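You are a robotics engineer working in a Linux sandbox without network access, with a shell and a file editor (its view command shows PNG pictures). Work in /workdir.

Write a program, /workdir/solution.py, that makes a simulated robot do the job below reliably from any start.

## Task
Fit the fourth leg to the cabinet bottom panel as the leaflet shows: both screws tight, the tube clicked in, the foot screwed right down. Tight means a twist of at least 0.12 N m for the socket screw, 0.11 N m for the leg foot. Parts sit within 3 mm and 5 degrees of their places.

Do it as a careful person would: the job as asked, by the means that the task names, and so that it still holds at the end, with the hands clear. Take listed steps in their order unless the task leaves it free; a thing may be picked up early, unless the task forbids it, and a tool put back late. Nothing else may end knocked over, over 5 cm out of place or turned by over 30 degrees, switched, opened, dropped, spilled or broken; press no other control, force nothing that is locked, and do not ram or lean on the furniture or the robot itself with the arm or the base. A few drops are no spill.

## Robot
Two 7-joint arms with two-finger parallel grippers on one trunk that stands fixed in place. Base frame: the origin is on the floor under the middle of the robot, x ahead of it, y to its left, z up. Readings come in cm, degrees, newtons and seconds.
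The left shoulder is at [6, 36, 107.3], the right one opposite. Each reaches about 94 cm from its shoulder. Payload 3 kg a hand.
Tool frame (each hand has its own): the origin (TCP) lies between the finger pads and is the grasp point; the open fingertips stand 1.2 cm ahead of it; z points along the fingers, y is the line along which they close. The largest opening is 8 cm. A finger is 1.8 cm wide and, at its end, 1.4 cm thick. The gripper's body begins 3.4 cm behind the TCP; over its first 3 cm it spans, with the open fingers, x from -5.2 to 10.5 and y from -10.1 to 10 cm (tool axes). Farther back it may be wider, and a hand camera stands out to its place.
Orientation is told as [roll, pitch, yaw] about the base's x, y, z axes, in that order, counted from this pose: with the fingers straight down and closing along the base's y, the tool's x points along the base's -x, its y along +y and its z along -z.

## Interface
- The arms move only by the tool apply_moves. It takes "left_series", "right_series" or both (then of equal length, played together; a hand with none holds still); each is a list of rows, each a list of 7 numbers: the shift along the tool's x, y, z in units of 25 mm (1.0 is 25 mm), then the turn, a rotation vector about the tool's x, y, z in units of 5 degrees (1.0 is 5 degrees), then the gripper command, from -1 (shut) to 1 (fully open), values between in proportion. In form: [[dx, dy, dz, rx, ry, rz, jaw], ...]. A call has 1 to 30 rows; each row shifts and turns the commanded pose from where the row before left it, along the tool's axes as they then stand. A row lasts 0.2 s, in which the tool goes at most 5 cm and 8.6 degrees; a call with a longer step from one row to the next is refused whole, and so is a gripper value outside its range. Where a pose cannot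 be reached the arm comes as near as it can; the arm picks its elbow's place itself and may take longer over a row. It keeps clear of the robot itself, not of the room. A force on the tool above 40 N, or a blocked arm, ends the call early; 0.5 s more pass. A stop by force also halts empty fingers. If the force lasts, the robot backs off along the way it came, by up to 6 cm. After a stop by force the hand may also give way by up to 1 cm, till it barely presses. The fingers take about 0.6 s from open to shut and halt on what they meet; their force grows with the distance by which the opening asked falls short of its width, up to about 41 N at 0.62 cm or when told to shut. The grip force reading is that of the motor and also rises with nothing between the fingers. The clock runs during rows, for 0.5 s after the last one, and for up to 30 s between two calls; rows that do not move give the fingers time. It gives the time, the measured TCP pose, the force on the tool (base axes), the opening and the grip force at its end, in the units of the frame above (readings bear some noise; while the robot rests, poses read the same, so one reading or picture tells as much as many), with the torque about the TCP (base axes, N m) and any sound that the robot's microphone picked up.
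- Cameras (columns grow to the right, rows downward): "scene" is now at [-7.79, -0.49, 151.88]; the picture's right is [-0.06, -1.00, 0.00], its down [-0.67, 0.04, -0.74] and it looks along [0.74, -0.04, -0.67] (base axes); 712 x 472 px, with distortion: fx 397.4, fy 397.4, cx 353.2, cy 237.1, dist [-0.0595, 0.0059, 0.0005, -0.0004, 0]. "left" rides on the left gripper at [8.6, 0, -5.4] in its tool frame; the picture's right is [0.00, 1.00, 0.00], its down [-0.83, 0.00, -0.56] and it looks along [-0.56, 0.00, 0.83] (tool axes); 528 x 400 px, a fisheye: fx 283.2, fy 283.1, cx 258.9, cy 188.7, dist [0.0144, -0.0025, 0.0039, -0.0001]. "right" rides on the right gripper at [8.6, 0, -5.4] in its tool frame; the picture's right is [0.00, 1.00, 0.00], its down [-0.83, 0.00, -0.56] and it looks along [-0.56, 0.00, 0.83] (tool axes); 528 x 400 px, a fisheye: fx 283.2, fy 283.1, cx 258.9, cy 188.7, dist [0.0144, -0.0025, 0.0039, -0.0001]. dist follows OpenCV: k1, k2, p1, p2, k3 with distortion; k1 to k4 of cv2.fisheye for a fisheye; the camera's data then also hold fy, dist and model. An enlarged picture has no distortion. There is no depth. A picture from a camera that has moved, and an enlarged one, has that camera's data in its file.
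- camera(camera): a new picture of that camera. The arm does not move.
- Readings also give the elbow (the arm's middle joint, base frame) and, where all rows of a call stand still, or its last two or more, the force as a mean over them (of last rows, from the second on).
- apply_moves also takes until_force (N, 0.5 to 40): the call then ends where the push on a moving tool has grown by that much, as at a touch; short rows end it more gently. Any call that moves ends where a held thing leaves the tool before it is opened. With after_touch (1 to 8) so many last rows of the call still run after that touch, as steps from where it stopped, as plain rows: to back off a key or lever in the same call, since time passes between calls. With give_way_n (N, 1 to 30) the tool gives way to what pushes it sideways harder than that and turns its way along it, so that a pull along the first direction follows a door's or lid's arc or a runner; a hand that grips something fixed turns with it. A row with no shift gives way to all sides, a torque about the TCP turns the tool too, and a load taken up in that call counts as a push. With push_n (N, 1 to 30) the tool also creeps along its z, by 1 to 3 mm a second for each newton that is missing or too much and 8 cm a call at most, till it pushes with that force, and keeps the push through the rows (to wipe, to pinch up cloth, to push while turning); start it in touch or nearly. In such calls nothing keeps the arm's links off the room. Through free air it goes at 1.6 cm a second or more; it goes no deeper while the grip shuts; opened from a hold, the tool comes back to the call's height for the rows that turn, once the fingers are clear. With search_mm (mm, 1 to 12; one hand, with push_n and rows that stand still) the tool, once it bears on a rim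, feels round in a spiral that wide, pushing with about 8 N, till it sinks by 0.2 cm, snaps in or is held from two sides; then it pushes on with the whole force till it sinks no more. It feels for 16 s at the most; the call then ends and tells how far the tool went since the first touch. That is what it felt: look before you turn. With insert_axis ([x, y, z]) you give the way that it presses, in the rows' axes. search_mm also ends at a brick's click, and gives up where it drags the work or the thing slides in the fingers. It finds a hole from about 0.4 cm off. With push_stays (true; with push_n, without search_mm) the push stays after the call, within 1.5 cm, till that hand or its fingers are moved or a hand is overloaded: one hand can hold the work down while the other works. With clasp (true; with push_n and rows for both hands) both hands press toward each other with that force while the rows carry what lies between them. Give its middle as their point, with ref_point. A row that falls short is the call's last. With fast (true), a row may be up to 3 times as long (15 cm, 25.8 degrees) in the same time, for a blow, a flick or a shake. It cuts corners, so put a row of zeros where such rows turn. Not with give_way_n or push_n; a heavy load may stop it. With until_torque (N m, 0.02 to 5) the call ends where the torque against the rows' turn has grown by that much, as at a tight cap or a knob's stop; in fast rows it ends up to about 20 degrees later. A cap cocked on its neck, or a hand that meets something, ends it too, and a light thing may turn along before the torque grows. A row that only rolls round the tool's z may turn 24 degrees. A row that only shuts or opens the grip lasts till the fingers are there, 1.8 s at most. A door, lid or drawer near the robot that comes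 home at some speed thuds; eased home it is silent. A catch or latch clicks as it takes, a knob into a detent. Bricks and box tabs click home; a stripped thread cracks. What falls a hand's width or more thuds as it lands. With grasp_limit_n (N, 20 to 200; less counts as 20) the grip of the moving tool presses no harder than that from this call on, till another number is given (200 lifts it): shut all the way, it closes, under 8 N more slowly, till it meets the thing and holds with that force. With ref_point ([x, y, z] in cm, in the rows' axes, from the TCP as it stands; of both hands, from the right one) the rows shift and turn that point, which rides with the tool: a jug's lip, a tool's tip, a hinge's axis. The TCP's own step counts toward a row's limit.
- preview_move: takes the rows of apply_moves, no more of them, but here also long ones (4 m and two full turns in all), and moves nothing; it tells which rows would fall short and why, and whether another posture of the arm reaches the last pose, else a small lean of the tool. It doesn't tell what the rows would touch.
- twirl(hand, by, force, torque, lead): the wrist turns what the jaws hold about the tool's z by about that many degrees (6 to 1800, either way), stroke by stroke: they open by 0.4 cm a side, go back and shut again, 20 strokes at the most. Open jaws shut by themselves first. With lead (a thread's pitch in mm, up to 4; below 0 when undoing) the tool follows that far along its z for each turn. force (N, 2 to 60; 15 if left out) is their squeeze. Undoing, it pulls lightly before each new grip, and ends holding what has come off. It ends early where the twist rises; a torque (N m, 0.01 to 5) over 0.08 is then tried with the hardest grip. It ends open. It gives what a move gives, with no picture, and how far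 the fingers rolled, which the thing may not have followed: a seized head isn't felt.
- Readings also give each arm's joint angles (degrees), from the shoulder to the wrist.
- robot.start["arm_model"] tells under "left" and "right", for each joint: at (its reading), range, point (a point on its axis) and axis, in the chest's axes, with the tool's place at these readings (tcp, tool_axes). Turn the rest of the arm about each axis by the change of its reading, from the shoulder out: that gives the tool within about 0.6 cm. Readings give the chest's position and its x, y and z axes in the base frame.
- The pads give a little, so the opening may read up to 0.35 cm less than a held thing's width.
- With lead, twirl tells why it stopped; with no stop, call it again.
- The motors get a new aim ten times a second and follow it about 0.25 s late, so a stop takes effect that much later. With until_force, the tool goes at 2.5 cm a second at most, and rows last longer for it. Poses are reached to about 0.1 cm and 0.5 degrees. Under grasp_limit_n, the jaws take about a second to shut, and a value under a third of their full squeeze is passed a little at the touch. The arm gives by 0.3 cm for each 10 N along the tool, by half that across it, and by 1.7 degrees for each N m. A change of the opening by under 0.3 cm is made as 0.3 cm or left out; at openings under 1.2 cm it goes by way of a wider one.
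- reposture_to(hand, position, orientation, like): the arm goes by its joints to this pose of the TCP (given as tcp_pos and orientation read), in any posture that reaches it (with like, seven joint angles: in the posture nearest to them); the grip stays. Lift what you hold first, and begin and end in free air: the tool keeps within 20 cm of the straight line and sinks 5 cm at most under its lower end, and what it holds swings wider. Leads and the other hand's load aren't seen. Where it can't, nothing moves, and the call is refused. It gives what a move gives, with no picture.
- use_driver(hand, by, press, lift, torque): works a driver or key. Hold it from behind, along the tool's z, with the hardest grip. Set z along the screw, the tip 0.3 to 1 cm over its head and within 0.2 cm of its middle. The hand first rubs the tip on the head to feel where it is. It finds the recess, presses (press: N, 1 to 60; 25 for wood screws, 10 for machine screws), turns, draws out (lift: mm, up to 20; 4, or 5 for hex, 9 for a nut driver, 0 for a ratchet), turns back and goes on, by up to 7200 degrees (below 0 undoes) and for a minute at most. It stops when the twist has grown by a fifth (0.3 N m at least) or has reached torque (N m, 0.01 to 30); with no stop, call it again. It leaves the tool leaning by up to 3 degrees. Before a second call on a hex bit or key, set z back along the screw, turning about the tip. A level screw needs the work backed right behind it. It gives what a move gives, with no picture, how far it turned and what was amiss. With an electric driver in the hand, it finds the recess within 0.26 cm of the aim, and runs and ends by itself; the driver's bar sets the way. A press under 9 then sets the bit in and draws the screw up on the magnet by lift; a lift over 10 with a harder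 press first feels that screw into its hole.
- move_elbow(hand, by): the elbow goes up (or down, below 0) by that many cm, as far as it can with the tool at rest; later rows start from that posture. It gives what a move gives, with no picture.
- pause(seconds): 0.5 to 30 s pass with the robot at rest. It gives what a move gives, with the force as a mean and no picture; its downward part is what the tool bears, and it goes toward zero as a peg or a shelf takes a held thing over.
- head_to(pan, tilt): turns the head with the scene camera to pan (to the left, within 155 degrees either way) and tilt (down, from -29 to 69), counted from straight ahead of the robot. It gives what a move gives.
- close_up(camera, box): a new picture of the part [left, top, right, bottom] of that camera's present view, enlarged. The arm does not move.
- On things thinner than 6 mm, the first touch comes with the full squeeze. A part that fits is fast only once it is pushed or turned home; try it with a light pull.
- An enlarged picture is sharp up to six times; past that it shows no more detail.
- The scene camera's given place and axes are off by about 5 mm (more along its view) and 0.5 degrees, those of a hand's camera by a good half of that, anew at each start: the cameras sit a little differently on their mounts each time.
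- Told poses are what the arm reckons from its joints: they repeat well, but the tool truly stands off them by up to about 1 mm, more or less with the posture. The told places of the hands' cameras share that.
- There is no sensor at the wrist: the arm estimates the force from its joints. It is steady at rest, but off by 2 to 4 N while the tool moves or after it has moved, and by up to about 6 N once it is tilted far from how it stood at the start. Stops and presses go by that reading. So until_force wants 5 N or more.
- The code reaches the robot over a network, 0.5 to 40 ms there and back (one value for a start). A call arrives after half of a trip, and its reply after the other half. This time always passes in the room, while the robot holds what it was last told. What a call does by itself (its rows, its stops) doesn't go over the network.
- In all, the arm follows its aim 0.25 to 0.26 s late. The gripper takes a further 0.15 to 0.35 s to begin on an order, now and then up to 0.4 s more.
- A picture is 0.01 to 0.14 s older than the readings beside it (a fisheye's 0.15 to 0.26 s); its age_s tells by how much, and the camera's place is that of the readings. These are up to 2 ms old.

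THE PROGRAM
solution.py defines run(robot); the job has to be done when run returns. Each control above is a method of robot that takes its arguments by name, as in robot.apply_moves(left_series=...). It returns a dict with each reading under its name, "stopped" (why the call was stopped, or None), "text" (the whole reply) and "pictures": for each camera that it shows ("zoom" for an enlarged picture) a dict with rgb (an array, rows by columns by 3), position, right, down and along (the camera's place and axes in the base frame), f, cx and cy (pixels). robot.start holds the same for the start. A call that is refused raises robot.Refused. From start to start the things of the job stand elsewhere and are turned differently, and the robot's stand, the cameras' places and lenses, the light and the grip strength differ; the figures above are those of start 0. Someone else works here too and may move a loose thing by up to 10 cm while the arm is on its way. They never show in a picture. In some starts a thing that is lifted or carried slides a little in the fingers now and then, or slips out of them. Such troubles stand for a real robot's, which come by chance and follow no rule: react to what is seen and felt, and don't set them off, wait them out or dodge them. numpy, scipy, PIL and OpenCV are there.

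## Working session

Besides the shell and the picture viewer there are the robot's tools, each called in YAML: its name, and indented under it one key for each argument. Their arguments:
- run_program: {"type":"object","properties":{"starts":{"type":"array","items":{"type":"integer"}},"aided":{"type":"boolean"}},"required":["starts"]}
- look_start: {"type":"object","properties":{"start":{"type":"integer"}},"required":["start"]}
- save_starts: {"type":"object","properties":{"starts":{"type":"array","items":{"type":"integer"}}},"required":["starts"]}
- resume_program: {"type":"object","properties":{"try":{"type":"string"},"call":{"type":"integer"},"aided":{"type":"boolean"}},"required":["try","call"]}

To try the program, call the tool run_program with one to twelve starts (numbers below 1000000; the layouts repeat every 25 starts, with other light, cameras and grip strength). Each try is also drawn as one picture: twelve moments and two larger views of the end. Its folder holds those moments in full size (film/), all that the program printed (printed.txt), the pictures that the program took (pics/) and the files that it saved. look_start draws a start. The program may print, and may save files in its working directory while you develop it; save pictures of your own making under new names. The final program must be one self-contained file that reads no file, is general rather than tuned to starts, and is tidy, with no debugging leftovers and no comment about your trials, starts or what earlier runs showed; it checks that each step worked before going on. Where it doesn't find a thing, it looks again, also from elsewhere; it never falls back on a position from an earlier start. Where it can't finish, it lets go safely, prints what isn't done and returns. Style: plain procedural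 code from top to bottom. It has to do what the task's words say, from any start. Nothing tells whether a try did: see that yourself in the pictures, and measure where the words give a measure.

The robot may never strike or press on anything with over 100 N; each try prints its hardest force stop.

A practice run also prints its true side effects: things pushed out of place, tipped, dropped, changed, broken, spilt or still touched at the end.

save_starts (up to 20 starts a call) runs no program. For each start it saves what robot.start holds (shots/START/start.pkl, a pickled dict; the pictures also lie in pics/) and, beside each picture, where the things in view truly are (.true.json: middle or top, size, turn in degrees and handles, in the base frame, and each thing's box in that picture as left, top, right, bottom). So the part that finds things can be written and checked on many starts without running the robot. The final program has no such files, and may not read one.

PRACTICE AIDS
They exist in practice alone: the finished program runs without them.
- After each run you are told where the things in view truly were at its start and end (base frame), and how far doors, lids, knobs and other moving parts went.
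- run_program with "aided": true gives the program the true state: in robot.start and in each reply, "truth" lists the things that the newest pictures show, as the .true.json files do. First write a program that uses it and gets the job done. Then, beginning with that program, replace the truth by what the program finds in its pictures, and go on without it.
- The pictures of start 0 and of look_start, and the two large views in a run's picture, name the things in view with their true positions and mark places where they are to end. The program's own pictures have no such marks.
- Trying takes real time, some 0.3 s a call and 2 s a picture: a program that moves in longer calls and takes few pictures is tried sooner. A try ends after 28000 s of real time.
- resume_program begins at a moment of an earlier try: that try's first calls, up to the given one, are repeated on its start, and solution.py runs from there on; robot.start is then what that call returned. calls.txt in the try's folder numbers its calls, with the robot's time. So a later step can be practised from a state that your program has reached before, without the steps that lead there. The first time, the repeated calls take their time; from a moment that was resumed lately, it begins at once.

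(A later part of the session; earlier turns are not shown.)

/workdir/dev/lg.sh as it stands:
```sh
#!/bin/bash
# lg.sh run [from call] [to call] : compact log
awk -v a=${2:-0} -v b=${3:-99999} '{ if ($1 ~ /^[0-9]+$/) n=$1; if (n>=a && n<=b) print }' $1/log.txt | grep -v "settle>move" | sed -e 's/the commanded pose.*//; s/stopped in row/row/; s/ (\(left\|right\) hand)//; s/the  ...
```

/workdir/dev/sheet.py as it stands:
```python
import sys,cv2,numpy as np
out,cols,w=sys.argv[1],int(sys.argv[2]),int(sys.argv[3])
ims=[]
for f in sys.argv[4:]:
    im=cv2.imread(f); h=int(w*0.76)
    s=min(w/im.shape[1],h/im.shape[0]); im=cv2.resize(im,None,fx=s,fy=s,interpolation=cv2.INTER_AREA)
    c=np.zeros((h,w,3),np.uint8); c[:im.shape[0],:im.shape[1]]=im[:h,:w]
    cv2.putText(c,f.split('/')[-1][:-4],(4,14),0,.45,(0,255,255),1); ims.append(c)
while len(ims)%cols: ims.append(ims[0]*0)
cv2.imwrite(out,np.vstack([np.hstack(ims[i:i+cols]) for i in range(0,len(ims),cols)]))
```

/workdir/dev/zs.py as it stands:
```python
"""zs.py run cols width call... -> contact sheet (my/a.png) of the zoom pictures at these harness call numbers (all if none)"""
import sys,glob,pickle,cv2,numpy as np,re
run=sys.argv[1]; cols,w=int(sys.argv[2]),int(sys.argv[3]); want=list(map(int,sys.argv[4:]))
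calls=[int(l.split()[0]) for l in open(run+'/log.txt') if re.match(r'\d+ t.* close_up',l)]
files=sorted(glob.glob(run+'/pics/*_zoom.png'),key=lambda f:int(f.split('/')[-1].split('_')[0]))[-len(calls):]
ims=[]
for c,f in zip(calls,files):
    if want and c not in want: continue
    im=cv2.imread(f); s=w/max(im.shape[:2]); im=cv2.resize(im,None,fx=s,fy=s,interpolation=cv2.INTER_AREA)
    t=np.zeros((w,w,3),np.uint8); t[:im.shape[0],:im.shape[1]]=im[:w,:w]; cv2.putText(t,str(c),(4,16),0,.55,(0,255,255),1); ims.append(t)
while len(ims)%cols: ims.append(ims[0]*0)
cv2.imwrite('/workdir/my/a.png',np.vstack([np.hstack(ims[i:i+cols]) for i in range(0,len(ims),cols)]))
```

run_program:
  starts: [100,101,103,104,105,106,107,108]
  aided: true

```text
start 100: the program ran to its end; ended at 249 s after 219 calls; force stops 0; side effects: none; picture: runs/024_start100/film.png
truly, at the start (base frame, cm): cabinet bottom panel middle [84.4, 20.8, 80.1], turned -82.0 degrees; leg socket middle [64.5, -19.5, 77.8], turned -91.0 degrees; socket screw middle [73.1, -15.9, 77.2], turned 121.0 degrees; socket screw middle [75.7, -20.2, 77.2], turned 121.0 degrees; leg tube middle [88.7, -39.9, 75.7], turned 27.0 degrees; leg foot middle [64.3, -39.0, 75.9], turned -167.0 degrees; leg parts block middle [64.4, -25.5, 75.5], turned -91.0 degrees; cross screwdriver middle [63.6, 10.7, 75.5], turned -87.0 degrees; screw block middle [74.4, -18.1, 75.5], turned -59.0 degrees; electric cross screwdriver middle [89.4, -24.0, 89.9], turned -90.0 degrees; way bar (green end pushed in: it drives in; red: o middle [88.9, -24.0, 84.8], slid to 0.5 (shut -0.5, open 0.5); electric cross screwdriver shaft middle [89.5, -24.0, 79.5], turned to 0.0 degrees (shut 0.0, open 360.0);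 tool block middle [89.5, -24.0, 77.5], turned -90.0 degrees
truly, at the end (base frame, cm): cabinet bottom panel middle [82.6, 23.1, 80.1], turned -82.0 degrees; leg socket middle [75.3, 10.0, 76.7], turned -83.0 degrees; socket screw middle [74.8, 13.3, 76.9], turned 99.0 degrees; socket screw middle [75.7, 6.7, 76.9], turned 111.0 degrees; leg tube middle [88.7, -39.9, 75.7], turned 27.0 degrees; leg foot middle [64.3, -39.0, 75.9], turned -167.0 degrees
truly, parts that move: way bar (green end pushed in: it drives in; red: o slides from -5 (shut) to 5 (open) mm: 5 at the start, 5 to 5 on the way, 5 at the end; electric cross screwdriver shaft turns from 0 (shut) to 360 (open) degrees: 0 at the start, 0 to 0 on the way, 0 at the end
[165] Trouble: the right hand did not get hold of the driver
[177] Trouble: the right hand did not get hold of the driver
[191] Trouble: the right hand did not get hold of the driver
[205] Trouble: the right hand did not get hold of the driver
[217] Trouble: the right hand did not get hold of the driver
[217] Not done: drive the screws; put the driver back; click the tube in; screw the foot down; put the parts block back; put the panel back; put the screwdriver back

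start 101: the program ran to its end; ended at 129 s after 123 calls; force stops 0; side effects: lg screw1 is still touched; picture: runs/024_start101/film.png
truly, at the start (base frame, cm): cabinet bottom panel middle [80.4, 17.1, 80.1], turned -91.0 degrees; leg socket middle [66.2, -14.6, 77.8], turned -95.0 degrees; socket screw middle [78.2, -15.9, 77.2], turned 65.0 degrees; socket screw middle [76.2, -20.5, 77.2], turned 65.0 degrees; leg tube middle [90.0, -36.8, 75.7], turned 115.0 degrees; leg foot middle [75.0, -36.9, 76.0], turned -101.0 degrees; leg parts block middle [65.7, -20.5, 75.5], turned -95.0 degrees; screw block middle [77.2, -18.2, 75.5], turned -115.0 degrees; cross screwdriver middle [59.3, 25.7, 75.5], turned -85.0 degrees; electric cross screwdriver middle [89.4, -19.0, 89.9], turned -90.0 degrees; way bar (green end pushed in: it drives in; red: o middle [88.9, -19.0, 84.8], slid to 0.5 (shut -0.5, open 0.5); electric cross screwdriver shaft middle [89.5, -19.0, 79.5], turned to 0.0 degrees (shut 0.0, open 360.0); tool block middle [89.5, -19.0, 77.5], turned -90.0 degrees
truly, at the end (base frame, cm): cabinet bottom panel middle [80.4, 17.1, 80.1], turned -91.0 degrees; leg socket middle [71.1, 5.4, 76.7], turned -91.0 degrees; socket screw middle [66.2, -5.4, 77.3], turned -18.0 degrees; socket screw middle [40.0, 54.9, 102.9], turned -17.0 degrees; leg tube middle [90.0, -36.8, 75.7], turned 115.0 degrees; leg foot middle [75.0, -36.9, 76.0], turned -101.0 degrees; cross screwdriver middle [59.3, 25.7, 75.5], turned -85.0 degrees
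truly, parts that move: way bar (green end pushed in: it drives in; red: o slides from -5 (shut) to 5 (open) mm: 5 at the start, 5 to 5 on the way, 5 at the end; electric cross screwdriver shaft turns from 0 (shut) to 360 (open) degrees: 0 at the start, 0 to 0 on the way, 0 at the end
[89] Trouble: the left hand cannot take the screw to its place
[97] Trouble: the left hand cannot take the screw to its place
[105] Trouble: the left hand cannot take the screw to its place
[113] Trouble: the left hand cannot take the screw to its place
[121] Trouble: the left hand cannot take the screw to its place
[121] Not done: stand the screws in their holes; put the screw block back; drive the screws; put the driver back; click the tube in; screw the foot down; put the parts block back; put the panel back; put the screwdriver back

start 103: the program ran to its end; ended at 144 s after 146 calls; force stops 0; side effects: lg screw1 is still touched; picture: runs/024_start103/film.png
truly, at the start (base frame, cm): cabinet bottom panel middle [84.3, 28.1, 80.1], turned -79.0 degrees; leg socket middle [68.2, -6.1, 77.8], turned -88.0 degrees; socket screw middle [78.6, 2.3, 77.2], turned 81.0 degrees; socket screw middle [77.8, -2.6, 77.2], turned 81.0 degrees; leg tube middle [76.7, -30.9, 75.7], turned 144.0 degrees; leg foot middle [59.1, -22.8, 76.0], turned -114.0 degrees; cross screwdriver middle [61.1, 25.4, 75.5], turned -99.0 degrees; leg parts block middle [68.4, -12.1, 75.5], turned -88.0 degrees; electric cross screwdriver middle [89.4, -14.0, 89.9], turned -90.0 degrees
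truly, at the end (base frame, cm): cabinet bottom panel middle [84.2, 28.1, 80.1], turned -79.0 degrees; leg socket middle [77.6, 14.6, 76.7], turned -79.0 degrees; socket screw middle [77.0, 17.9, 76.9], turned 119.0 degrees; socket screw middle [40.3, 54.8, 102.8], turned 59.0 degrees; leg tube middle [76.7, -30.9, 75.7], turned 144.0 degrees; leg foot middle [59.1, -22.8, 76.0], turned -114.0 degrees
truly, parts that move: way bar (green end pushed in: it drives in; red: o slides from -5 (shut) to 5 (open) mm: 5 at the start, 5 to 5 on the way, 5 at the end; electric cross screwdriver shaft turns from 0 (shut) to 360 (open) degrees: 0 at the start, 0 to 0 on the way, 0 at the end
[112] Trouble: the left hand cannot take the screw to its place
[120] Trouble: the left hand cannot take the screw to its place
[128] Trouble: the left hand cannot take the screw to its place
[136] Trouble: the left hand cannot take the screw to its place
[144] Trouble: the left hand cannot take the screw to its place
[144] Not done: stand the screws in their holes; put the screw block back; drive the screws; put the driver back; click the tube in; screw the foot down; put the parts block back; put the panel back; put the screwdriver back

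start 104: the program ran to its end; ended at 132 s after 126 calls; force stops 0; side effects: lg screw0 is still touched; picture: runs/024_start104/film.png
truly, at the start (base frame, cm): cabinet bottom panel middle [84.6, 28.5, 80.1], turned -83.0 degrees; leg socket middle [68.3, -10.3, 77.8], turned -89.0 degrees; socket screw middle [77.4, -0.2, 77.2], turned 87.0 degrees; socket screw middle [77.2, -5.2, 77.2], turned 87.0 degrees; leg tube middle [85.7, -25.7, 75.7], turned -127.0 degrees; leg foot middle [59.5, -24.4, 76.0], turned -19.0 degrees; cross screwdriver middle [62.1, 17.7, 75.5], turned -84.0 degrees; leg parts block middle [68.5, -16.3, 75.5], turned -89.0 degrees; screw block middle [77.3, -2.7, 75.5], turned -93.0 degrees; electric cross screwdriver middle [89.4, -14.0, 89.9], turned -90.0 degrees; way bar (green end pushed in: it drives in; red: o middle [88.9, -14.0, 84.8], slid to 0.5 (shut -0.5, open 0.5); electric cross screwdriver shaft middle [89.5, -14.0, 79.5], turned to 0.0 degrees (shut 0.0, open 360.0)
truly, at the end (base frame, cm): cabinet bottom panel middle [84.6, 28.5, 80.1], turned -83.0 degrees; leg socket middle [77.2, 15.5, 76.7], turned -83.0 degrees; socket screw middle [40.0, 54.7, 102.6], turned 86.0 degrees; socket screw middle [59.7, -3.8, 77.3], turned 87.0 degrees; leg tube middle [85.7, -25.7, 75.7], turned -127.0 degrees; leg foot middle [59.5, -24.4, 76.0], turned -19.0 degrees
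truly, parts that move: way bar (green end pushed in: it drives in; red: o slides from -5 (shut) to 5 (open) mm: 5 at the start, 5 to 5 on the way, 5 at the end; electric cross screwdriver shaft turns from 0 (shut) to 360 (open) degrees: 0 at the start, 0 to 0 on the way, 0 at the end
[92] Trouble: the left hand cannot take the screw to its place
[100] Trouble: the left hand cannot take the screw to its place
[108] Trouble: the left hand cannot take the screw to its place
[116] Trouble: the left hand cannot take the screw to its place
[124] Trouble: the left hand cannot take the screw to its place
[124] Not done: stand the screws in their holes; put the screw block back; drive the screws; put the driver back; click the tube in; screw the foot down; put the parts block back; put the panel back; put the screwdriver back

start 105: the program ran to its end; ended at 217 s after 204 calls; force stops 0; side effects: lg rack power is still touched; picture: runs/024_start105/film.png
truly, at the start (base frame, cm): cabinet bottom panel middle [83.3, 30.8, 80.1], turned -93.0 degrees; leg socket middle [68.1, -6.0, 77.8], turned -98.0 degrees; socket screw middle [76.9, -5.0, 77.2], turned 116.0 degrees; socket screw middle [79.0, -9.5, 77.2], turned 116.0 degrees; leg tube middle [80.1, -23.1, 75.7], turned 156.0 degrees; leg foot middle [67.6, -26.8, 76.0], turned 48.0 degrees; leg parts block middle [67.3, -11.9, 75.5], turned -98.0 degrees; electric cross screwdriver middle [89.4, -14.0, 89.9], turned -90.0 degrees; cross screwdriver middle [62.7, 31.4, 75.5], turned -95.0 degrees; way bar (green end pushed in: it drives in; red: o middle [88.9, -14.0, 84.8], slid to 0.5 (shut -0.5, open 0.5); screw block middle [78.0, -7.2, 75.5], turned -64.0 degrees; electric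 cross screwdriver shaft middle [89.5, -14.0, 79.5], turned to 0.0 degrees (shut 0.0, open 360.0); tool block middle [89.5, -14.0, 77.5], turned -90.0 degrees
truly, at the end (base frame, cm): cabinet bottom panel middle [83.3, 30.8, 80.1], turned -93.0 degrees; leg socket middle [73.9, 19.3, 76.7], turned -93.0 degrees; socket screw middle [74.0, 22.5, 76.9], turned 134.0 degrees; socket screw middle [73.7, 15.9, 76.9], turned 115.0 degrees; leg tube middle [80.1, -23.1, 75.7], turned 156.0 degrees; leg foot middle [67.6, -26.8, 76.0], turned 48.0 degrees; electric cross screwdriver middle [39.9, 54.5, 99.5], turned -19.0 degrees; way bar (green end pushed in: it drives in; red: o middle [39.6, 53.8, 94.5], slid to 0.5 (shut -0.5, open 0.5); electric cross screwdriver shaft middle [39.7, 54.1, 89.1], turned to 0.0 degrees (shut 0.0, open 360.0); cross screwdriver middle [62.7, 31.4, 75.5], turned -95.0 degrees
truly, parts that move: way bar (green end pushed in: it drives in; red: o slides from -5 (shut) to 5 (open) mm: 5 at the start, 5 to 5 on the way, 5 at the end; electric cross screwdriver shaft turns from 0 (shut) to 360 (open) degrees: 0 at the start, 0 to 0 on the way, 0 at the end
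[170] Trouble: the driver does not show in the fingers as it should
[178] Trouble: the driver does not show in the fingers as it should
[186] Trouble: the driver does not show in the fingers as it should
[194] Trouble: the driver does not show in the fingers as it should
[202] Trouble: the driver does not show in the fingers as it should
[202] Not done: drive the screws; put the driver back; click the tube in; screw the foot down; put the parts block back; put the panel back; put the screwdriver back

start 106: the program ran to its end; ended at 133 s after 124 calls; force stops 0; side effects: none; picture: runs/024_start106/film.png
truly, at the start (base frame, cm): cabinet bottom panel middle [82.7, 27.8, 80.1], turned -93.0 degrees; leg socket middle [67.7, -5.8, 77.8], turned -86.0 degrees; socket screw middle [78.1, 0.7, 77.2], turned 78.0 degrees; socket screw middle [77.1, -4.2, 77.2], turned 78.0 degrees; leg tube middle [81.3, -19.5, 75.7], turned -110.0 degrees; leg foot middle [60.0, -18.1, 76.0], turned -94.0 degrees; leg parts block middle [68.1, -11.8, 75.5], turned -86.0 degrees; electric cross screwdriver middle [89.4, -9.0, 89.9], turned -90.0 degrees; way bar (green end pushed in: it drives in; red: o middle [88.9, -9.0, 84.8], slid to 0.5 (shut -0.5, open 0.5); screw block middle [77.6, -1.8, 75.5], turned -102.0 degrees; electric cross screwdriver shaft middle [89.5, -9.0, 79.5], turned to 0.0 degrees (shut 0.0, open 360.0); tool block middle [89.5, -9.0, 77.5], turned -90.0 degrees; cross screwdriver middle [60.8, 42.8, 75.5], turned -101.0 degrees
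truly, at the end (base frame, cm): cabinet bottom panel middle [82.7, 27.8, 80.1], turned -93.0 degrees; leg socket middle [73.2, 16.2, 76.7], turned -93.0 degrees; socket screw middle [61.0, 6.8, 77.2], turned 77.0 degrees; socket screw middle [79.7, 27.2, 76.9], turned 167.0 degrees; leg tube middle [81.3, -19.5, 75.7], turned -110.0 degrees; leg foot middle [60.0, -18.1, 76.0], turned -94.0 degrees; cross screwdriver middle [60.8, 42.8, 75.5], turned -101.0 degrees
truly, parts that move: way bar (green end pushed in: it drives in; red: o slides from -5 (shut) to 5 (open) mm: 5 at the start, 5 to 5 on the way, 5 at the end; electric cross screwdriver shaft turns from 0 (shut) to 360 (open) degrees: 0 at the start, 0 to 0 on the way, 0 at the end
[65] Trouble: the screw block slipped out of the left hand
[101] Trouble: the left hand cannot take the screw to its place
[109] Trouble: the left hand cannot take the screw to its place
[111] Trouble: the screw slipped out of the left hand
[122] Trouble: the left hand did not get hold of the screw
[122] Not done: stand the screws in their holes; put the screw block back; drive the screws; put the driver back; click the tube in; screw the foot down; put the parts block back; put the panel back; put the screwdriver back

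start 107: the program ran to its end; ended at 121 s after 124 calls; force stops 0; side effects: lg screw1 is still touched; picture: runs/024_start107/film.png
truly, at the start (base frame, cm): cabinet bottom panel middle [83.2, 34.4, 80.1], turned -94.0 degrees; leg socket middle [64.3, 2.2, 77.8], turned -75.0 degrees; socket screw middle [80.8, 6.7, 77.2], turned 66.0 degrees; socket screw middle [78.8, 2.1, 77.2], turned 66.0 degrees; leg tube middle [80.6, -8.1, 75.7], turned -63.0 degrees; leg foot middle [65.7, -18.0, 75.8], turned 180.0 degrees; cross screwdriver middle [62.2, 43.6, 75.5], turned -81.0 degrees; leg parts block middle [65.8, -3.6, 75.5], turned -75.0 degrees; electric cross screwdriver middle [89.4, -4.0, 89.9], turned -90.0 degrees; way bar (green end pushed in: it drives in; red: o middle [88.9, -4.0, 84.8], slid to 0.5 (shut -0.5, open 0.5); screw block middle [79.8, 4.4, 75.5], turned -114.0 degrees; electric cross screwdriver shaft middle [89.5, -4.0, 79.5], turned to 0.0 degrees (shut 0.0, open 360.0); tool block middle [89.5, -4.0, 77.5], turned -90.0 degrees
truly, at the end (base frame, cm): cabinet bottom panel middle [83.2, 34.4, 80.1], turned -94.0 degrees; leg socket middle [73.4, 23.0, 76.7], turned -95.0 degrees; socket screw middle [77.1, 8.1, 77.2], turned 61.0 degrees; socket screw middle [39.7, 54.7, 102.8], turned 103.0 degrees; leg tube middle [80.6, -8.1, 75.7], turned -63.0 degrees; leg foot middle [65.7, -18.0, 75.8], turned 180.0 degrees; cross screwdriver middle [62.2, 43.6, 75.5], turned -81.0 degrees
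truly, parts that move: way bar (green end pushed in: it drives in; red: o slides from -5 (shut) to 5 (open) mm: 5 at the start, 5 to 5 on the way, 5 at the end; electric cross screwdriver shaft turns from 0 (shut) to 360 (open) degrees: 0 at the start, 0 to 0 on the way, 0 at the end
[90] Trouble: the left hand cannot take the screw to its place
[98] Trouble: the left hand cannot take the screw to its place
[106] Trouble: the left hand cannot take the screw to its place
[114] Trouble: the left hand cannot take the screw to its place
[122] Trouble: the left hand cannot take the screw to its place
[122] Not done: stand the screws in their holes; put the screw block back; drive the screws; put the driver back; click the tube in; screw the foot down; put the parts block back; put the panel back; put the screwdriver back

start 108: the program ran to its end; ended at 215 s after 204 calls; force stops 0; side effects: lg rack power is still touched; picture: runs/024_start108/film.png
truly, at the start (base frame, cm): cabinet bottom panel middle [85.6, 28.6, 80.1], turned -86.0 degrees; leg socket middle [62.5, -2.7, 77.8], turned -73.0 degrees; socket screw middle [80.3, -8.5, 77.2], turned 94.0 degrees; leg tube middle [81.1, -19.2, 75.7], turned -68.0 degrees; leg foot middle [61.6, -26.0, 76.0], turned -26.0 degrees; cross screwdriver middle [64.3, 36.6, 75.5], turned -76.0 degrees; leg parts block middle [64.2, -8.5, 75.5], turned -73.0 degrees; electric cross screwdriver middle [89.4, -14.0, 89.9], turned -90.0 degrees
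truly, at the end (base frame, cm): cabinet bottom panel middle [85.5, 28.6, 80.1], turned -86.0 degrees; leg socket middle [77.4, 16.0, 76.7], turned -86.0 degrees; socket screw middle [77.1, 19.3, 76.9], turned 116.0 degrees; leg tube middle [81.1, -19.2, 75.7], turned -68.0 degrees; leg foot middle [61.6, -26.0, 76.0], turned -26.0 degrees; electric cross screwdriver middle [39.8, 54.4, 99.3], turned -20.0 degrees; way bar (green end pushed in: it drives in; red: o middle [39.6, 53.7, 94.3], slid to 0.5 (shut -0.5, open 0.5); electric cross screwdriver shaft middle [39.7, 53.8, 88.9], turned to 0.0 degrees (shut 0.0, open 360.0); cross screwdriver middle [64.3, 36.6, 75.5], turned -76.0 degrees
truly, parts that move: way bar (green end pushed in: it drives in; red: o slides from -5 (shut) to 5 (open) mm: 5 at the start, 5 to 5 on the way, 5 at the end; electric cross screwdriver shaft turns from 0 (shut) to 360 (open) degrees: 0 at the start, 0 to 0 on the way, 0 at the end
[170] Trouble: the driver does not show in the fingers as it should
[178] Trouble: the driver does not show in the fingers as it should
[186] Trouble: the driver does not show in the fingers as it should
[194] Trouble: the driver does not show in the fingers as it should
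[202] Trouble: the driver does not show in the fingers as it should
[202] Not done: drive the screws; put the driver back; click the tube in; screw the foot down; put the parts block back; put the panel back; put the screwdriver back
```

```bash
cd /workdir; dev/lg.sh runs/024_start106 56 124 | cut -c1-150; python3 dev/zs.py runs/024_start106 5 320 $(grep close_up runs/024_start106/log.txt | awk '$1>56{print $1}')
```

```text
56 t60 lift>take>travel L [78.79 4.32 86.29] [ 0 -15 -102] F[-1 3 1] w6.2 j7 -78
58 t61 take>sight>look close_up
 # seen parts block err [ 0.11 -0.03 0. ] tilt 0.0/0 yaw 0.5
 # seen screw block err [0.02 0.04 0. ] tilt 0.0/0 yaw 0.3
60 t63 lift>take>travel L [78.88 4.24 86.84] [ 0 -15 -102] F[0 2 0] w6.2 j7 -78
63 t66 take>grip>move L [78.31 1.76 77.13] [ 0 -15 -102] F[0 0 2] w6.2 j7 -78
64 t68 take>grip>set_opening L [78.29 1.74 77.12] [ 0 -15 -102] F[0 1 2] w4.97 j7 -78
65 t69 lift>take>move L [78.26 1.69 81.12] [ 0 -15 -102] F[-1 1 0] w3.62 j7 -77 |stopped: row 3: the held thing left the tool; 
 #! Trouble: the screw block slipped out of the left hand
67 t73 park>go>travel L [ 40. 55. 104.02] [ 0 0 -102] F[ 0 -1 -1] w0.0 j7 -138
68 t73 recover>survey>look close_up
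70 t80 lift>take>travel L [79.09 5. 86.06] [ 0 -15 -101] F[0 0 2] w6.17 j7 -78
72 t81 take>sight>look close_up
 # seen tool block err [0.16 0.08 0. ] tilt 0.0/0 yaw 0.6
 # seen parts block err [0.11 0.04 0. ] tilt 0.0/0 yaw 0.5
 # seen screw block err [0.05 0.07 0. ] tilt 0.0/0 yaw 0.8
 # seen tube err [ 0.31 -0.37 0. ] tilt 90.0/90 yaw 37.1
74 t83 lift>take>travel L [78.92 4.56 86.23] [ 0 -15 -101] F[0 2 4] w6.17 j7 -78
76 t86 take>grip>move L [78.49 2.18 76.66] [ 0 -15 -101] F[-1 1 3] w6.17 j7 -78
77 t88 take>grip>set_opening L [78.49 2.17 76.65] [ 0 -15 -101] F[-1 1 2] w4.97 j7 -78
78 t90 lift>take>move L [78.46 2.16 80.6 ] [ 0 -15 -101] F[1 1 0] w4.97 j7 -78
80 t92 set_down>go_over>travel L [60.9 8.15 78.62] [ 0 -15 -101] F[-1 0 1] w4.97 j7 -72
81 t94 carry>set_down>move L [60.8 8.12 76.63] [ 0 -15 -101] F[0 0 3] w4.97 j7 -73 |stopped: row 7: TOUCH; 
82 t96 set_down>release>set_opening L [60.8 8.12 76.63] [ 0 -15 -101] F[0 0 3] w6.17 j7 -73
83 t97 set_down>release>move L [61.05 9.63 82.42] [ 0 -15 -101] F[ 0 0 -1] w6.17 j7 -75
85 t98 take_screw>take>travel L [59.7 2.15 88.6 ] [ 0 0 -101] F[1 1 0] w2.38 j7 -56
87 t99 sight_screw>sight>look close_up
 # seen parts block err [0.15 0.12 0. ] tilt 0.0/0 yaw 0.5
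 # seen screw block err [-0.02 0.1 0. ] tilt 0.0/0 yaw 0.7
 # screw screw err [0.31 0.35 0.05] tilt 0.0/22 yaw -4.3
89 t100 take_screw>take>travel L [60.58 2.44 88.52] [ 0 0 -100] F[-2 -1 1] w2.38 j7 -56
91 t103 take>grip>move L [60.62 2.42 78.68] [ 0 0 -100] F[-1 1 3] w2.38 j7 -52
92 t104 take>grip>set_opening L [60.62 2.42 78.69] [ 0 0 -100] F[-1 0 3] w1.0 j7 -52
93 t105 take_screw>take>move L [60.6 2.49 82.62] [ 0 0 -100] F[-1 1 0] w1.0 j7 -54
95 t107 sight_seat>go_to_any>travel L [71.89 11.5 86.86] [ 0 0 -105] F[-2 1 1] w1.0 j7 -73
97 t108 set_screws>sight_seat>look close_up
 # outline share 0.83
 # seat [73.13 16.29 75.9 ] -92.63 socket err [-0.07 0.09 0.05] tilt 0.0/0 yaw 0.4
99 t110 measure_load>go_to_any>travel L [82.41 30.3 80.36] [ 0 0 -90] F[0 0 1] w1.0 j7 -78
101 t111 set_screws>measure_load>look close_up
 # outline share 0.73
 # load [-0.51 -0.52 2.36] [ 0.22 0.24 -0.95] screw err [-0.08 0.12 0.05] tilt 18.9/22 yaw -2.5
 #! Trouble: the left hand cannot take the screw to its place
103 t114 sight_seat>go_to_any>travel L [73.2 11.28 86.9 ] [ 0 0 -90] F[0 1 1] w0.97 j7 -60
105 t114 set_screws>sight_seat>look close_up
 # outline share 0.86
 # seat [73.12 16.26 75.9 ] -92.63 socket err [-0.08 0.06 0.05] tilt 0.0/0 yaw 0.4
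107 t117 measure_load>go_to_any>travel L [82.39 30.31 80.27] [ 0 0 -90] F[-2 1 1] w1.0 j7 -78
109 t118 set_screws>measure_load>look close_up
 # outline share 0.93
 # load [-0.53 -0.51 2.29] [ 0.23 0.25 -0.94] screw err [-0.07 0.11 0.11] tilt 19.5/21 yaw -1.6
 #! Trouble: the left hand cannot take the screw to its place
111 t120 sight_seat>go_to_any>travel L [79.23 23.75 86.85] [ 0 0 -90] F[-2 0 1] w0.0 j7 -71 |stopped: row 5: the held thing left the tool; 
 #! Trouble: the screw slipped out of the left hand
113 t122 take_screw>take>travel L [60.15 2.16 88.56] [ 0 0 -85] F[-1 1 2] w2.4 j7 -42
115 t123 sight_screw>sight>look close_up
 # seen parts block err [0.19 0.1 0. ] tilt 0.0/0 yaw 0.8
 # seen screw block err [-0.05 0.09 0. ] tilt 0.0/0 yaw 0.3
 # screw screw err [-1.16 -7.89 0.05] tilt 0.0/0 yaw 2.3
117 t124 take_screw>take>travel L [59.78 -1.13 88.63] [ 0 0 -86] F[-1 2 1] w2.4 j7 -40
119 t127 take>grip>move L [59.91 -1.12 78.54] [ 0 0 -86] F[0 1 0] w2.4 j7 -36
120 t128 take>grip>set_opening L [59.9 -1.12 78.55] [ 0 0 -86] F[0 1 1] w0.0 j7 -36
121 t129 take>grip>set_opening L [59.9 -1.12 78.55] [ 0 0 -86] F[0 1 1] w2.4 j7 -36
122 t130 take>grip>move L [59.82 -1.08 83.67] [ 0 0 -86] F[-1 -1 0] w2.4 j7 -38
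 #! Trouble: the left hand did not get hold of the screw
 #! Not done: stand the screws in their holes; put the screw block back; drive the screws; put the driver back; click the tube in; screw the foot down
124 t133 park>go>travel L [ 40. 55.06 103.93] [ 0 0 -86] F[-1 0 1] w2.4 j7 -115
```

View /workdir/my/a.png

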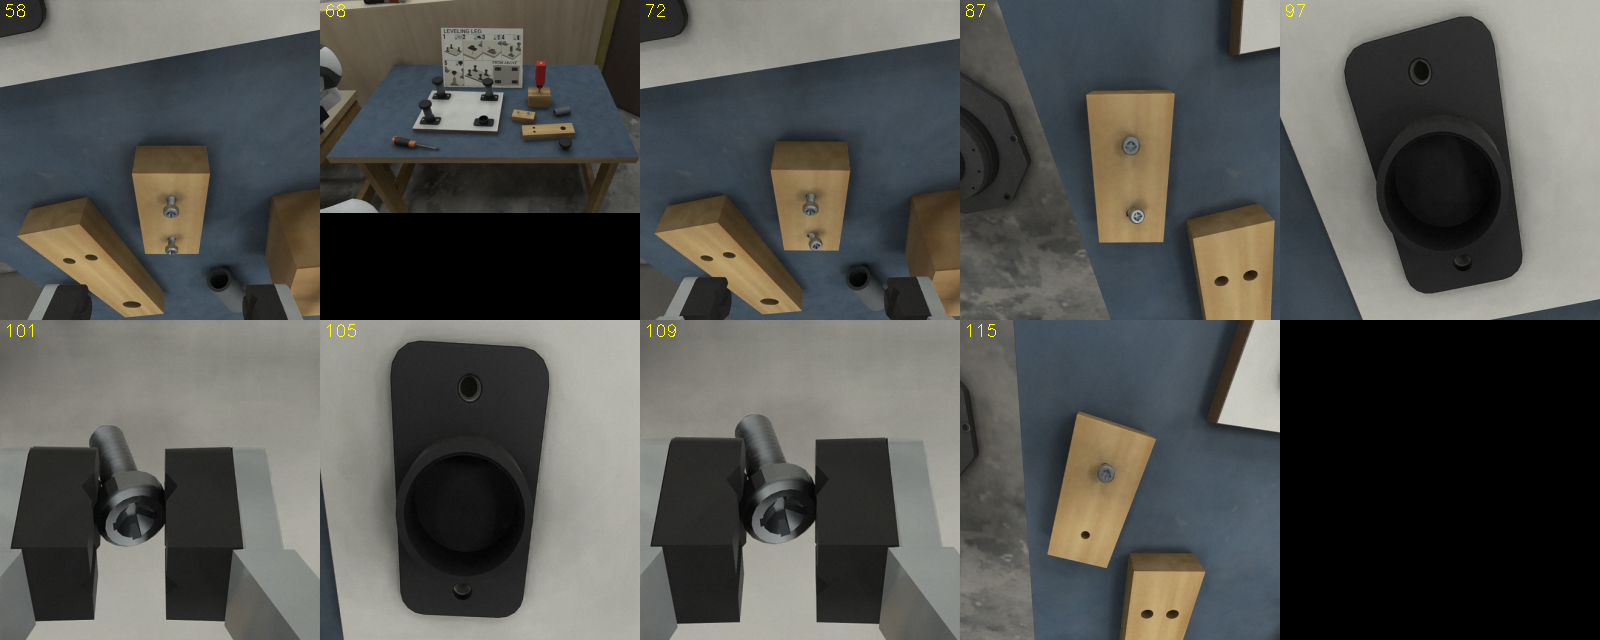

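```bash
cd /workdir && for s in 100 101 103 104 105 107 108; do echo == $s; grep -h "# load\|# screw\|# fault\|# seat.*socket" runs/024_start$s/log.txt | sed 's/  */ /g' | awk '!(/# load/ && c++>3) && !(/# seat/ && d++>0)' | cut -c1-130; grep "lower_into>move\|seat_socket>move\|feel_for" runs/024_start$s/log.txt | sed 's/  */ /g; s/the commanded.*//; s/stopped.*asked/TOUCH/' | cut -c1-130; done
```

```text
== 100
 # fault [-0.14 0.04 0.15] [ 0.07 -0.21 -0.05] [75.22 10.18 75.9 ]
 # load [ 0.46 -0.03 1.82] [-0.2 -0. -0.98] socket err [-0.01 -0.02 0.06] tilt 11.8/12 yaw -0.1
 # screw screw err [-0.02 0.12 0.05] tilt 0.0/0 yaw -0.3
 # seat [75.26 10.2 75.9 ] -81.93 socket err [-0.04 0.1 0.05] tilt 0.0/0 yaw 0.1
 # load [-0.08 0.01 2.22] [ 0.03 -0.02 -1. ] screw err [-0.03 0.17 0.12] tilt 1.9/2 yaw -0.4
 # screw screw err [-0.01 0.1 0.05] tilt 0.0/0 yaw -4.3
 # load [0.01 0.05 2.35] [-0. -0.03 -1. ] screw err [-0.01 0.15 0.04] tilt 1.8/2 yaw -4.0
68 t71 seat_socket>move L [75.31 10.12 77.9 ] [ 0 -12 -67] F[-2 0 2] w4.02 j7 -45 |TOUCH; 
111 t121 set_screws>lower_into>move L [74.84 13.49 78.21] [ -1 2 -82] F[-2 1 2] w0.96 j7 -48 |TOUCH; 
136 t144 set_screws>lower_into>move L [75.73 6.87 78.22] [ -2 0 -88] F[-1 2 2] w0.93 j7 -53 |TOUCH; 
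== 101
 # fault [ 0.12 0.26 -0. ] [ 0.05 0.04 -0.03] [71.09 5.33 75.9 ]
 # load [-0.11 0.01 1.96] [ 0.02 -0. -1. ] socket err [-0.13 -0.04 -0.06] tilt 1.0/0 yaw 0.5
 # screw screw err [ 0.08 -0.14 -0.05] tilt 0.0/12 yaw -0.7
 # seat [71.12 5.32 75.9 ] -91.26 socket err [ 0.02 -0.08 0.05] tilt 0.0/0 yaw -0.3
 # load [ 0.37 -0.13 2.16] [-0.15 0.07 -0.99] screw err [0.01 0.11 0.13] tilt 9.7/11 yaw 0.5
 # load [ 0.38 -0.14 2.14] [-0.16 0.07 -0.98] screw err [-0.05 0.03 0.18] tilt 10.1/11 yaw 1.1
 # load [ 0.39 -0.13 2.12] [-0.16 0.07 -0.98] screw err [0.04 0.07 0.1 ] tilt 10.4/11 yaw 1.1
49 t47 seat_socket>move L [71.05 5.29 78.64] [ 0 1 179] F[-1 0 0] w4.15 j7 -137 |TOUCH; 
50 t50 seat_socket>feel_for_hole L [71.06 5.33 77.79] [ 0 1 179] F[ 1 -2 1] w4.15 j7 -137 |stopped: stopped in row 2 (left hand): 
== 103
 # fault [ 0.19 -0.31 0.11] [-0.27 0.04 0.09] [77.58 14.61 75.91]
 # load [-0.08 -0.01 1.96] [ 0.02 -0. -1. ] socket err [-0.11 -0.1 0.05] tilt 0.8/0 yaw -0.5
 # screw screw err [-0.1 0.15 -0.05] tilt 0.0/12 yaw 0.4
 # seat [77.62 14.57 75.91] -79.33 socket err [-0.08 -0.03 0.06] tilt 0.0/0 yaw -0.3
 # load [-0.11 0.15 2.36] [ 0.05 -0.09 -0.99] screw err [-0.08 0.06 0.08] tilt 6.1/10 yaw 1.0
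 # screw screw err [-0.19 0.11 -0.05] tilt 0.0/11 yaw 0.6
 # load [-0.39 0.19 2.25] [ 0.15 -0.09 -0.98] screw err [ 0.02 -0.03 0.08] tilt 10.3/11 yaw -0.3
 # load [-0.34 0.12 2.35] [ 0.14 -0.09 -0.99] screw err [-0.07 -0.03 0.06] tilt 9.4/11 yaw -1.2
49 t49 seat_socket>move L [77.59 14.57 77.88] [ 0 1 -169] F[0 2 1] w4.14 j7 -136 |TOUCH; 
92 t99 set_screws>lower_into>move L [77.05 17.88 78.25] [ -5 3 -74] F[1 1 0] w0.92 j7 -49 |TOUCH; 
== 104
 # fault [-0.24 0.23 -0.32] [0.13 0.08 0.02] [77.21 15.51 75.89]
 # load [-0.01 -0. 2. ] [ 0.02 0. -1. ] socket err [-0.07 -0.05 -0.05] tilt 1.3/0 yaw 0.3
 # screw screw err [-0.06 0.19 -0.05] tilt 0.0/10 yaw 0.1
 # seat [77.23 15.49 75.89] -83.40 socket err [ 0.03 -0.01 0.04] tilt 0.0/0 yaw -0.4
 # load [-0.15 0.32 2.33] [ 0.06 -0.16 -0.98] screw err [0.03 0.1 0.03] tilt 9.8/11 yaw -1.3
 # load [-0.15 0.3 2.26] [ 0.06 -0.17 -0.98] screw err [0.1 0.14 0.13] tilt 10.1/11 yaw -3.1
 # load [-0.13 0.3 2.23] [ 0.05 -0.17 -0.98] screw err [0.08 0.15 0.13] tilt 10.6/11 yaw -3.1
52 t51 seat_socket>move L [77.33 15.45 78.78] [ 0 1 -159] F[1 0 1] w4.03 j7 -128 |TOUCH; 
53 t54 seat_socket>feel_for_hole L [77.07 15.42 77.87] [ 0 1 -159] F[0 1 3] w4.03 j7 -127 |stopped: stopped in row 2 (left hand): 
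== 105
 # fault [-0.26 0.22 -0.25] [-0.06 -0.13 0.16] [73.7 19.2 75.89]
 # load [ 0.04 -0.01 1.95] [ 0.01 0. -1. ] socket err [-0.08 -0.08 -0.01] tilt 1.1/0 yaw 0.3
 # screw screw err [-0.02 0.05 0.05] tilt 0.0/0 yaw 0.4
 # seat [73.72 19.21 75.89] -93.10 socket err [-0.08 0.01 0.04] tilt 0.0/0 yaw -0.1
 # load [0.03 0.09 2.37] [-0.01 -0.06 -1. ] screw err [-0.07 0.06 0.09] tilt 3.3/4 yaw 0.6
 # screw screw err [-0.08 0.08 0.05] tilt 0.0/0 yaw 1.5
 # load [ 0.02 -0.09 2.41] [-0.01 0.03 -1. ] screw err [-0.08 0.05 -0.01] tilt 1.6/1 yaw 1.4
51 t48 seat_socket>move L [73.59 19.17 77.84] [ 0 1 -168] F[1 0 1] w4.03 j7 -135 |TOUCH; 
97 t101 set_screws>lower_into>move L [73.96 22.58 78.26] [ -3 -1 -88] F[1 0 0] w0.96 j7 -60 |TOUCH; 
122 t124 set_screws>lower_into>move L [73.65 15.99 78.26] [ 2 0 -93] F[1 0 1] w0.96 j7 -58 |TOUCH; 
== 107
 # fault [ 0.02 0.27 -0.63] [0.05 0.03 0.24] [73.43 23. 75.89]
 # load [ 0.12 -0.04 2.15] [ 0.02 0. -1. ] socket err [-0.01 0. -0.19] tilt 1.2/0 yaw -0.1
 # screw screw err [ 0.25 -0.22 0.05] tilt 0.0/22 yaw 3.5
 # seat [73.46 22.93 75.89] -94.77 socket err [ 0.06 -0.07 0.04] tilt 0.0/0 yaw 0.2
 # load [ 0.2 -0.56 2.11] [-0.09 0.27 -0.96] screw err [-0. 0.18 0.15] tilt 16.2/20 yaw 0.8
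 # load [ 0.24 -0.53 2.03] [-0.11 0.28 -0.95] screw err [0.09 0.19 0.18] tilt 17.5/20 yaw 0.5
 # load [ 0.25 -0.56 2.07] [-0.11 0.29 -0.95] screw err [-0.01 0.21 0.23] tilt 18.0/20 yaw 0.5
53 t50 seat_socket>move L [73.46 22.78 78.73] [ 0 1 -94] F[-2 0 1] w4.16 j7 -68 |TOUCH; 
54 t52 seat_socket>feel_for_hole L [73.44 22.87 77.9 ] [ 0 1 -94] F[-2 -1 1] w4.16 j7 -68 |stopped: stopped in row 2 (left hand): 
== 108
 # fault [ 0.15 -0.18 -0.02] [ 0.11 0.11 -0.29] [77.41 15.94 75.9 ]
 # load [0.05 0. 1.94] [ 0.03 -0.01 -1. ] socket err [-0.03 0.02 0.09] tilt 1.3/0 yaw 0.2
 # screw screw err [-0.01 0.05 0.05] tilt 0.0/0 yaw 0.6
 # seat [77.37 15.95 75.9 ] -85.42 socket err [-0.03 -0.05 0.05] tilt 0.0/0 yaw 0.6
 # load [-0.02 0.07 2.3 ] [ 0.01 -0.03 -1. ] screw err [0.05 0.08 0.18] tilt 1.7/2 yaw -0.4
 # screw screw err [0.02 0.07 0.05] tilt 0.0/0 yaw 1.8
 # load [0.11 0.07 2.39] [-0.04 -0.02 -1. ] screw err [0.06 0.04 0.03] tilt 2.9/1 yaw 1.1
50 t50 seat_socket>move L [77.28 16.01 77.91] [ 0 2 169] F[0 1 1] w4.05 j7 -159 |TOUCH; 
94 t101 set_screws>lower_into>move L [77.1 19.23 78.85] [ -2 1 -80] F[0 1 0] w0.95 j7 -53 |TOUCH; 
95 t102 set_screws>lower_into>move L [77.03 19.22 79.7 ] [ -2 1 -80] F[-1 1 0] w0.95 j7 -53
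97 t105 set_screws>lower_into>move L [77.15 19.37 78.28] [ -2 0 -80] F[-2 1 1] w0.95 j7 -52 |TOUCH; 
122 t126 set_screws>lower_into>move L [77.61 12.72 78.28] [ -1 -2 -90] F[-1 0 2] w0.95 j7 -60 |TOUCH; 
```

```bash
cd /workdir && dev/lg.sh runs/024_start100 152 177 | cut -c1-150; dev/lg.sh runs/024_start105 143 171 | cut -c1-150; python3 dev/t5.py 024/105:170 024/108:170 024/105:178; cp my/a.png my/b.png;  python3 dev/zs.py runs/024_start100 4 400 $(grep close_up runs/024_start100/log.txt | awk '$1>152{print $1}' | head -4); python3 dev/sheet.py my/c.png 1 1600 my/a.png >/dev/null; python3 -c "
import cv2,numpy as np; cv2.imwrite('my/a.png',np.vstack([cv2.imread('my/a.png'),cv2.imread('my/b.png')]))"
```

```text
152 t164 set_down>go_over>travel R [ 74.17 -17.77 78.61] [ 0 0 120] F[-1 1 1] w4.95 j7 -101
153 t166 carry>set_down>move R [ 74.16 -17.66 76.63] [ 0 0 121] F[-1 0 4] w4.95 j7 -102 |stopped: row 7: TOUCH; 
154 t167 set_down>release>set_opening R [ 74.16 -17.66 76.63] [ 0 0 121] F[-1 0 4] w6.15 j7 -102
155 t168 set_down>release>move R [ 74.17 -17.74 82.65] [ 0 0 121] F[2 2 0] w6.15 j7 -102
#STEP drive the screws call 155
157 t173 fetch_driver>take>travel R [ 78.14 -20.33 93.93] [ 0 -62 -15] F[ 0 -1 2] w7.95 j7 -34
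159 t174 take>sight>look close_up
 # seen driver err [-0.06 -0.16 -4.3 ] tilt 0.0/0 yaw 67.5
 # seen tool block err [0.35 0.13 0. ] tilt 0.0/0 yaw -0.4
 # seen tube err [ 0.35 -0.19 0. ] tilt 90.0/90 yaw 54.8
161 t175 fetch_driver>take>travel R [ 79.95 -21.64 94. ] [ 0 -62 -15] F[0 1 4] w7.95 j7 -33
164 t179 take>grip>move R [ 87.88 -23.83 89.5 ] [ 0 -62 -15] F[1 1 3] w7.95 j7 -92 |right hand out of reach, approached as far as the arm can: row 6 (
165 t181 take>grip>move R [ 84.37 -22.88 91.62] [ -1 -62 -14] F[1 0 1] w7.95 j7 -65
 #! Trouble: the right hand did not get hold of the driver
167 t185 park>go>travel R [ 39.96 -54.64 103.95] [ 0 0 -15] F[-1 3 2] w7.95 j7 -40
168 t185 recover>survey>look close_up
170 t190 fetch_driver>take>travel R [ 78.04 -20.39 93.95] [ 1 -62 -15] F[2 0 1] w7.95 j7 -54
172 t191 take>sight>look close_up
 # seen driver err [ 0.08 -0.2 -4.3 ] tilt 0.0/0 yaw 67.5
 # seen tool block err [0.42 0.09 0. ] tilt 0.0/0 yaw 0.8
174 t193 fetch_driver>take>travel R [ 80.15 -21.59 93.89] [ 0 -62 -15] F[ 2 -1 3] w7.95 j7 -52
176 t196 take>grip>move R [ 87.99 -23.68 89.57] [ 1 -62 -16] F[1 1 2] w7.95 j7 -90 |right hand out of reach, approached as far as the arm can: row 5 (
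177 t197 take>grip>move R [ 84.42 -22.87 91.54] [ 0 -62 -15] F[1 1 2] w7.95 j7 -61
 #! Trouble: the right hand did not get hold of the driver
143 t154 fetch_driver>take>travel R [ 78.83 -12.02 93.94] [ 0 -62 -10] F[-1 0 -3] w7.95 j7 -2
145 t156 take>sight>look close_up
 # seen driver err [ 1.16 -0.44 -4.3 ] tilt 0.0/0 yaw 82.3
 # seen tool block err [ 0.41 -0.13 0. ] tilt 0.0/0 yaw -0.2
147 t157 fetch_driver>take>travel R [ 81.12 -12.8 93.94] [ 1 -62 -11] F[-1 0 -2] w7.95 j7 -1
149 t160 take>grip>move R [ 89.74 -14.24 89.2 ] [ 1 -62 -10] F[-4 0 -2] w7.95 j7 15
150 t161 take>grip>set_opening R [ 89.74 -14.27 89.2 ] [ 1 -62 -11] F[-3 1 -2] w4.18 j7 14
151 t163 fetch_driver>take>move R [ 89.79 -14.26 98.15] [ 0 -62 -10] F[-2 -1 -7] w4.18 j7 9
153 t166 hand_over>go>travel R [ 69.04 10.08 103.05] [ 0 -62 35] F[-1 1 -6] w4.18 j7 -30
158 t172 hand_over>go>travel L [ 69.65 10.31 115.15] [ 0 0 -145] F[2 0 0] w7.97 j7 -110
161 t176 hand_over>grip>move L [ 69.71 10.46 108.18] [ 0 0 -145] F[0 1 0] w7.97 j7 -109
162 t178 hand_over>grip>set_opening L [ 69.69 10.45 108.19] [ 0 0 -145] F[2 0 0] w4.18 j7 -109
163 t179 hand_over>release>set_opening R [ 69.02 9.95 103.01] [ 0 -62 35] F[-2 0 -4] w8.0 j7 -29
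164 t180 hand_over>release>move R [ 63.95 6.44 106.23] [ 0 -62 35] F[ 0 1 -3] w8.0 j7 -29
166 t185 park>go>travel R [ 39.96 -54.99 104.11] [ 0 0 35] F[-1 1 0] w8.0 j7 -24
168 t188 measure_load>go_to_any>travel L [79.78 29.39 97.72] [ 0 0 -150] F[ 2 -1 -1] w4.18 j7 -130
170 t188 fetch_driver>measure_load>look close_up
 # outline share 0.00
 #! Trouble: the driver does not show in the fingers as it should
024/105:170 driver 0.08 FAIL pos [-0.06 -0.33 19.8 ] axis [0.   0.02] dturn 0.0 tilt 0.7/3 err(tool) [ 0.49 -0.07  4.38]
024/108:170 driver 0.03 FAIL pos [-0.   -0.01 19.8 ] axis [0. 0.] dturn 0.0 tilt 0.2/3 err(tool) [ 0.51 -0.02  4.26]
024/105:178 driver 0.08 FAIL pos [ 0.28  0.67 19.79] axis [-0.01 -0.03] dturn -0.1 tilt 1.9/3 err(tool) [0.69 0.34 4.41]
```

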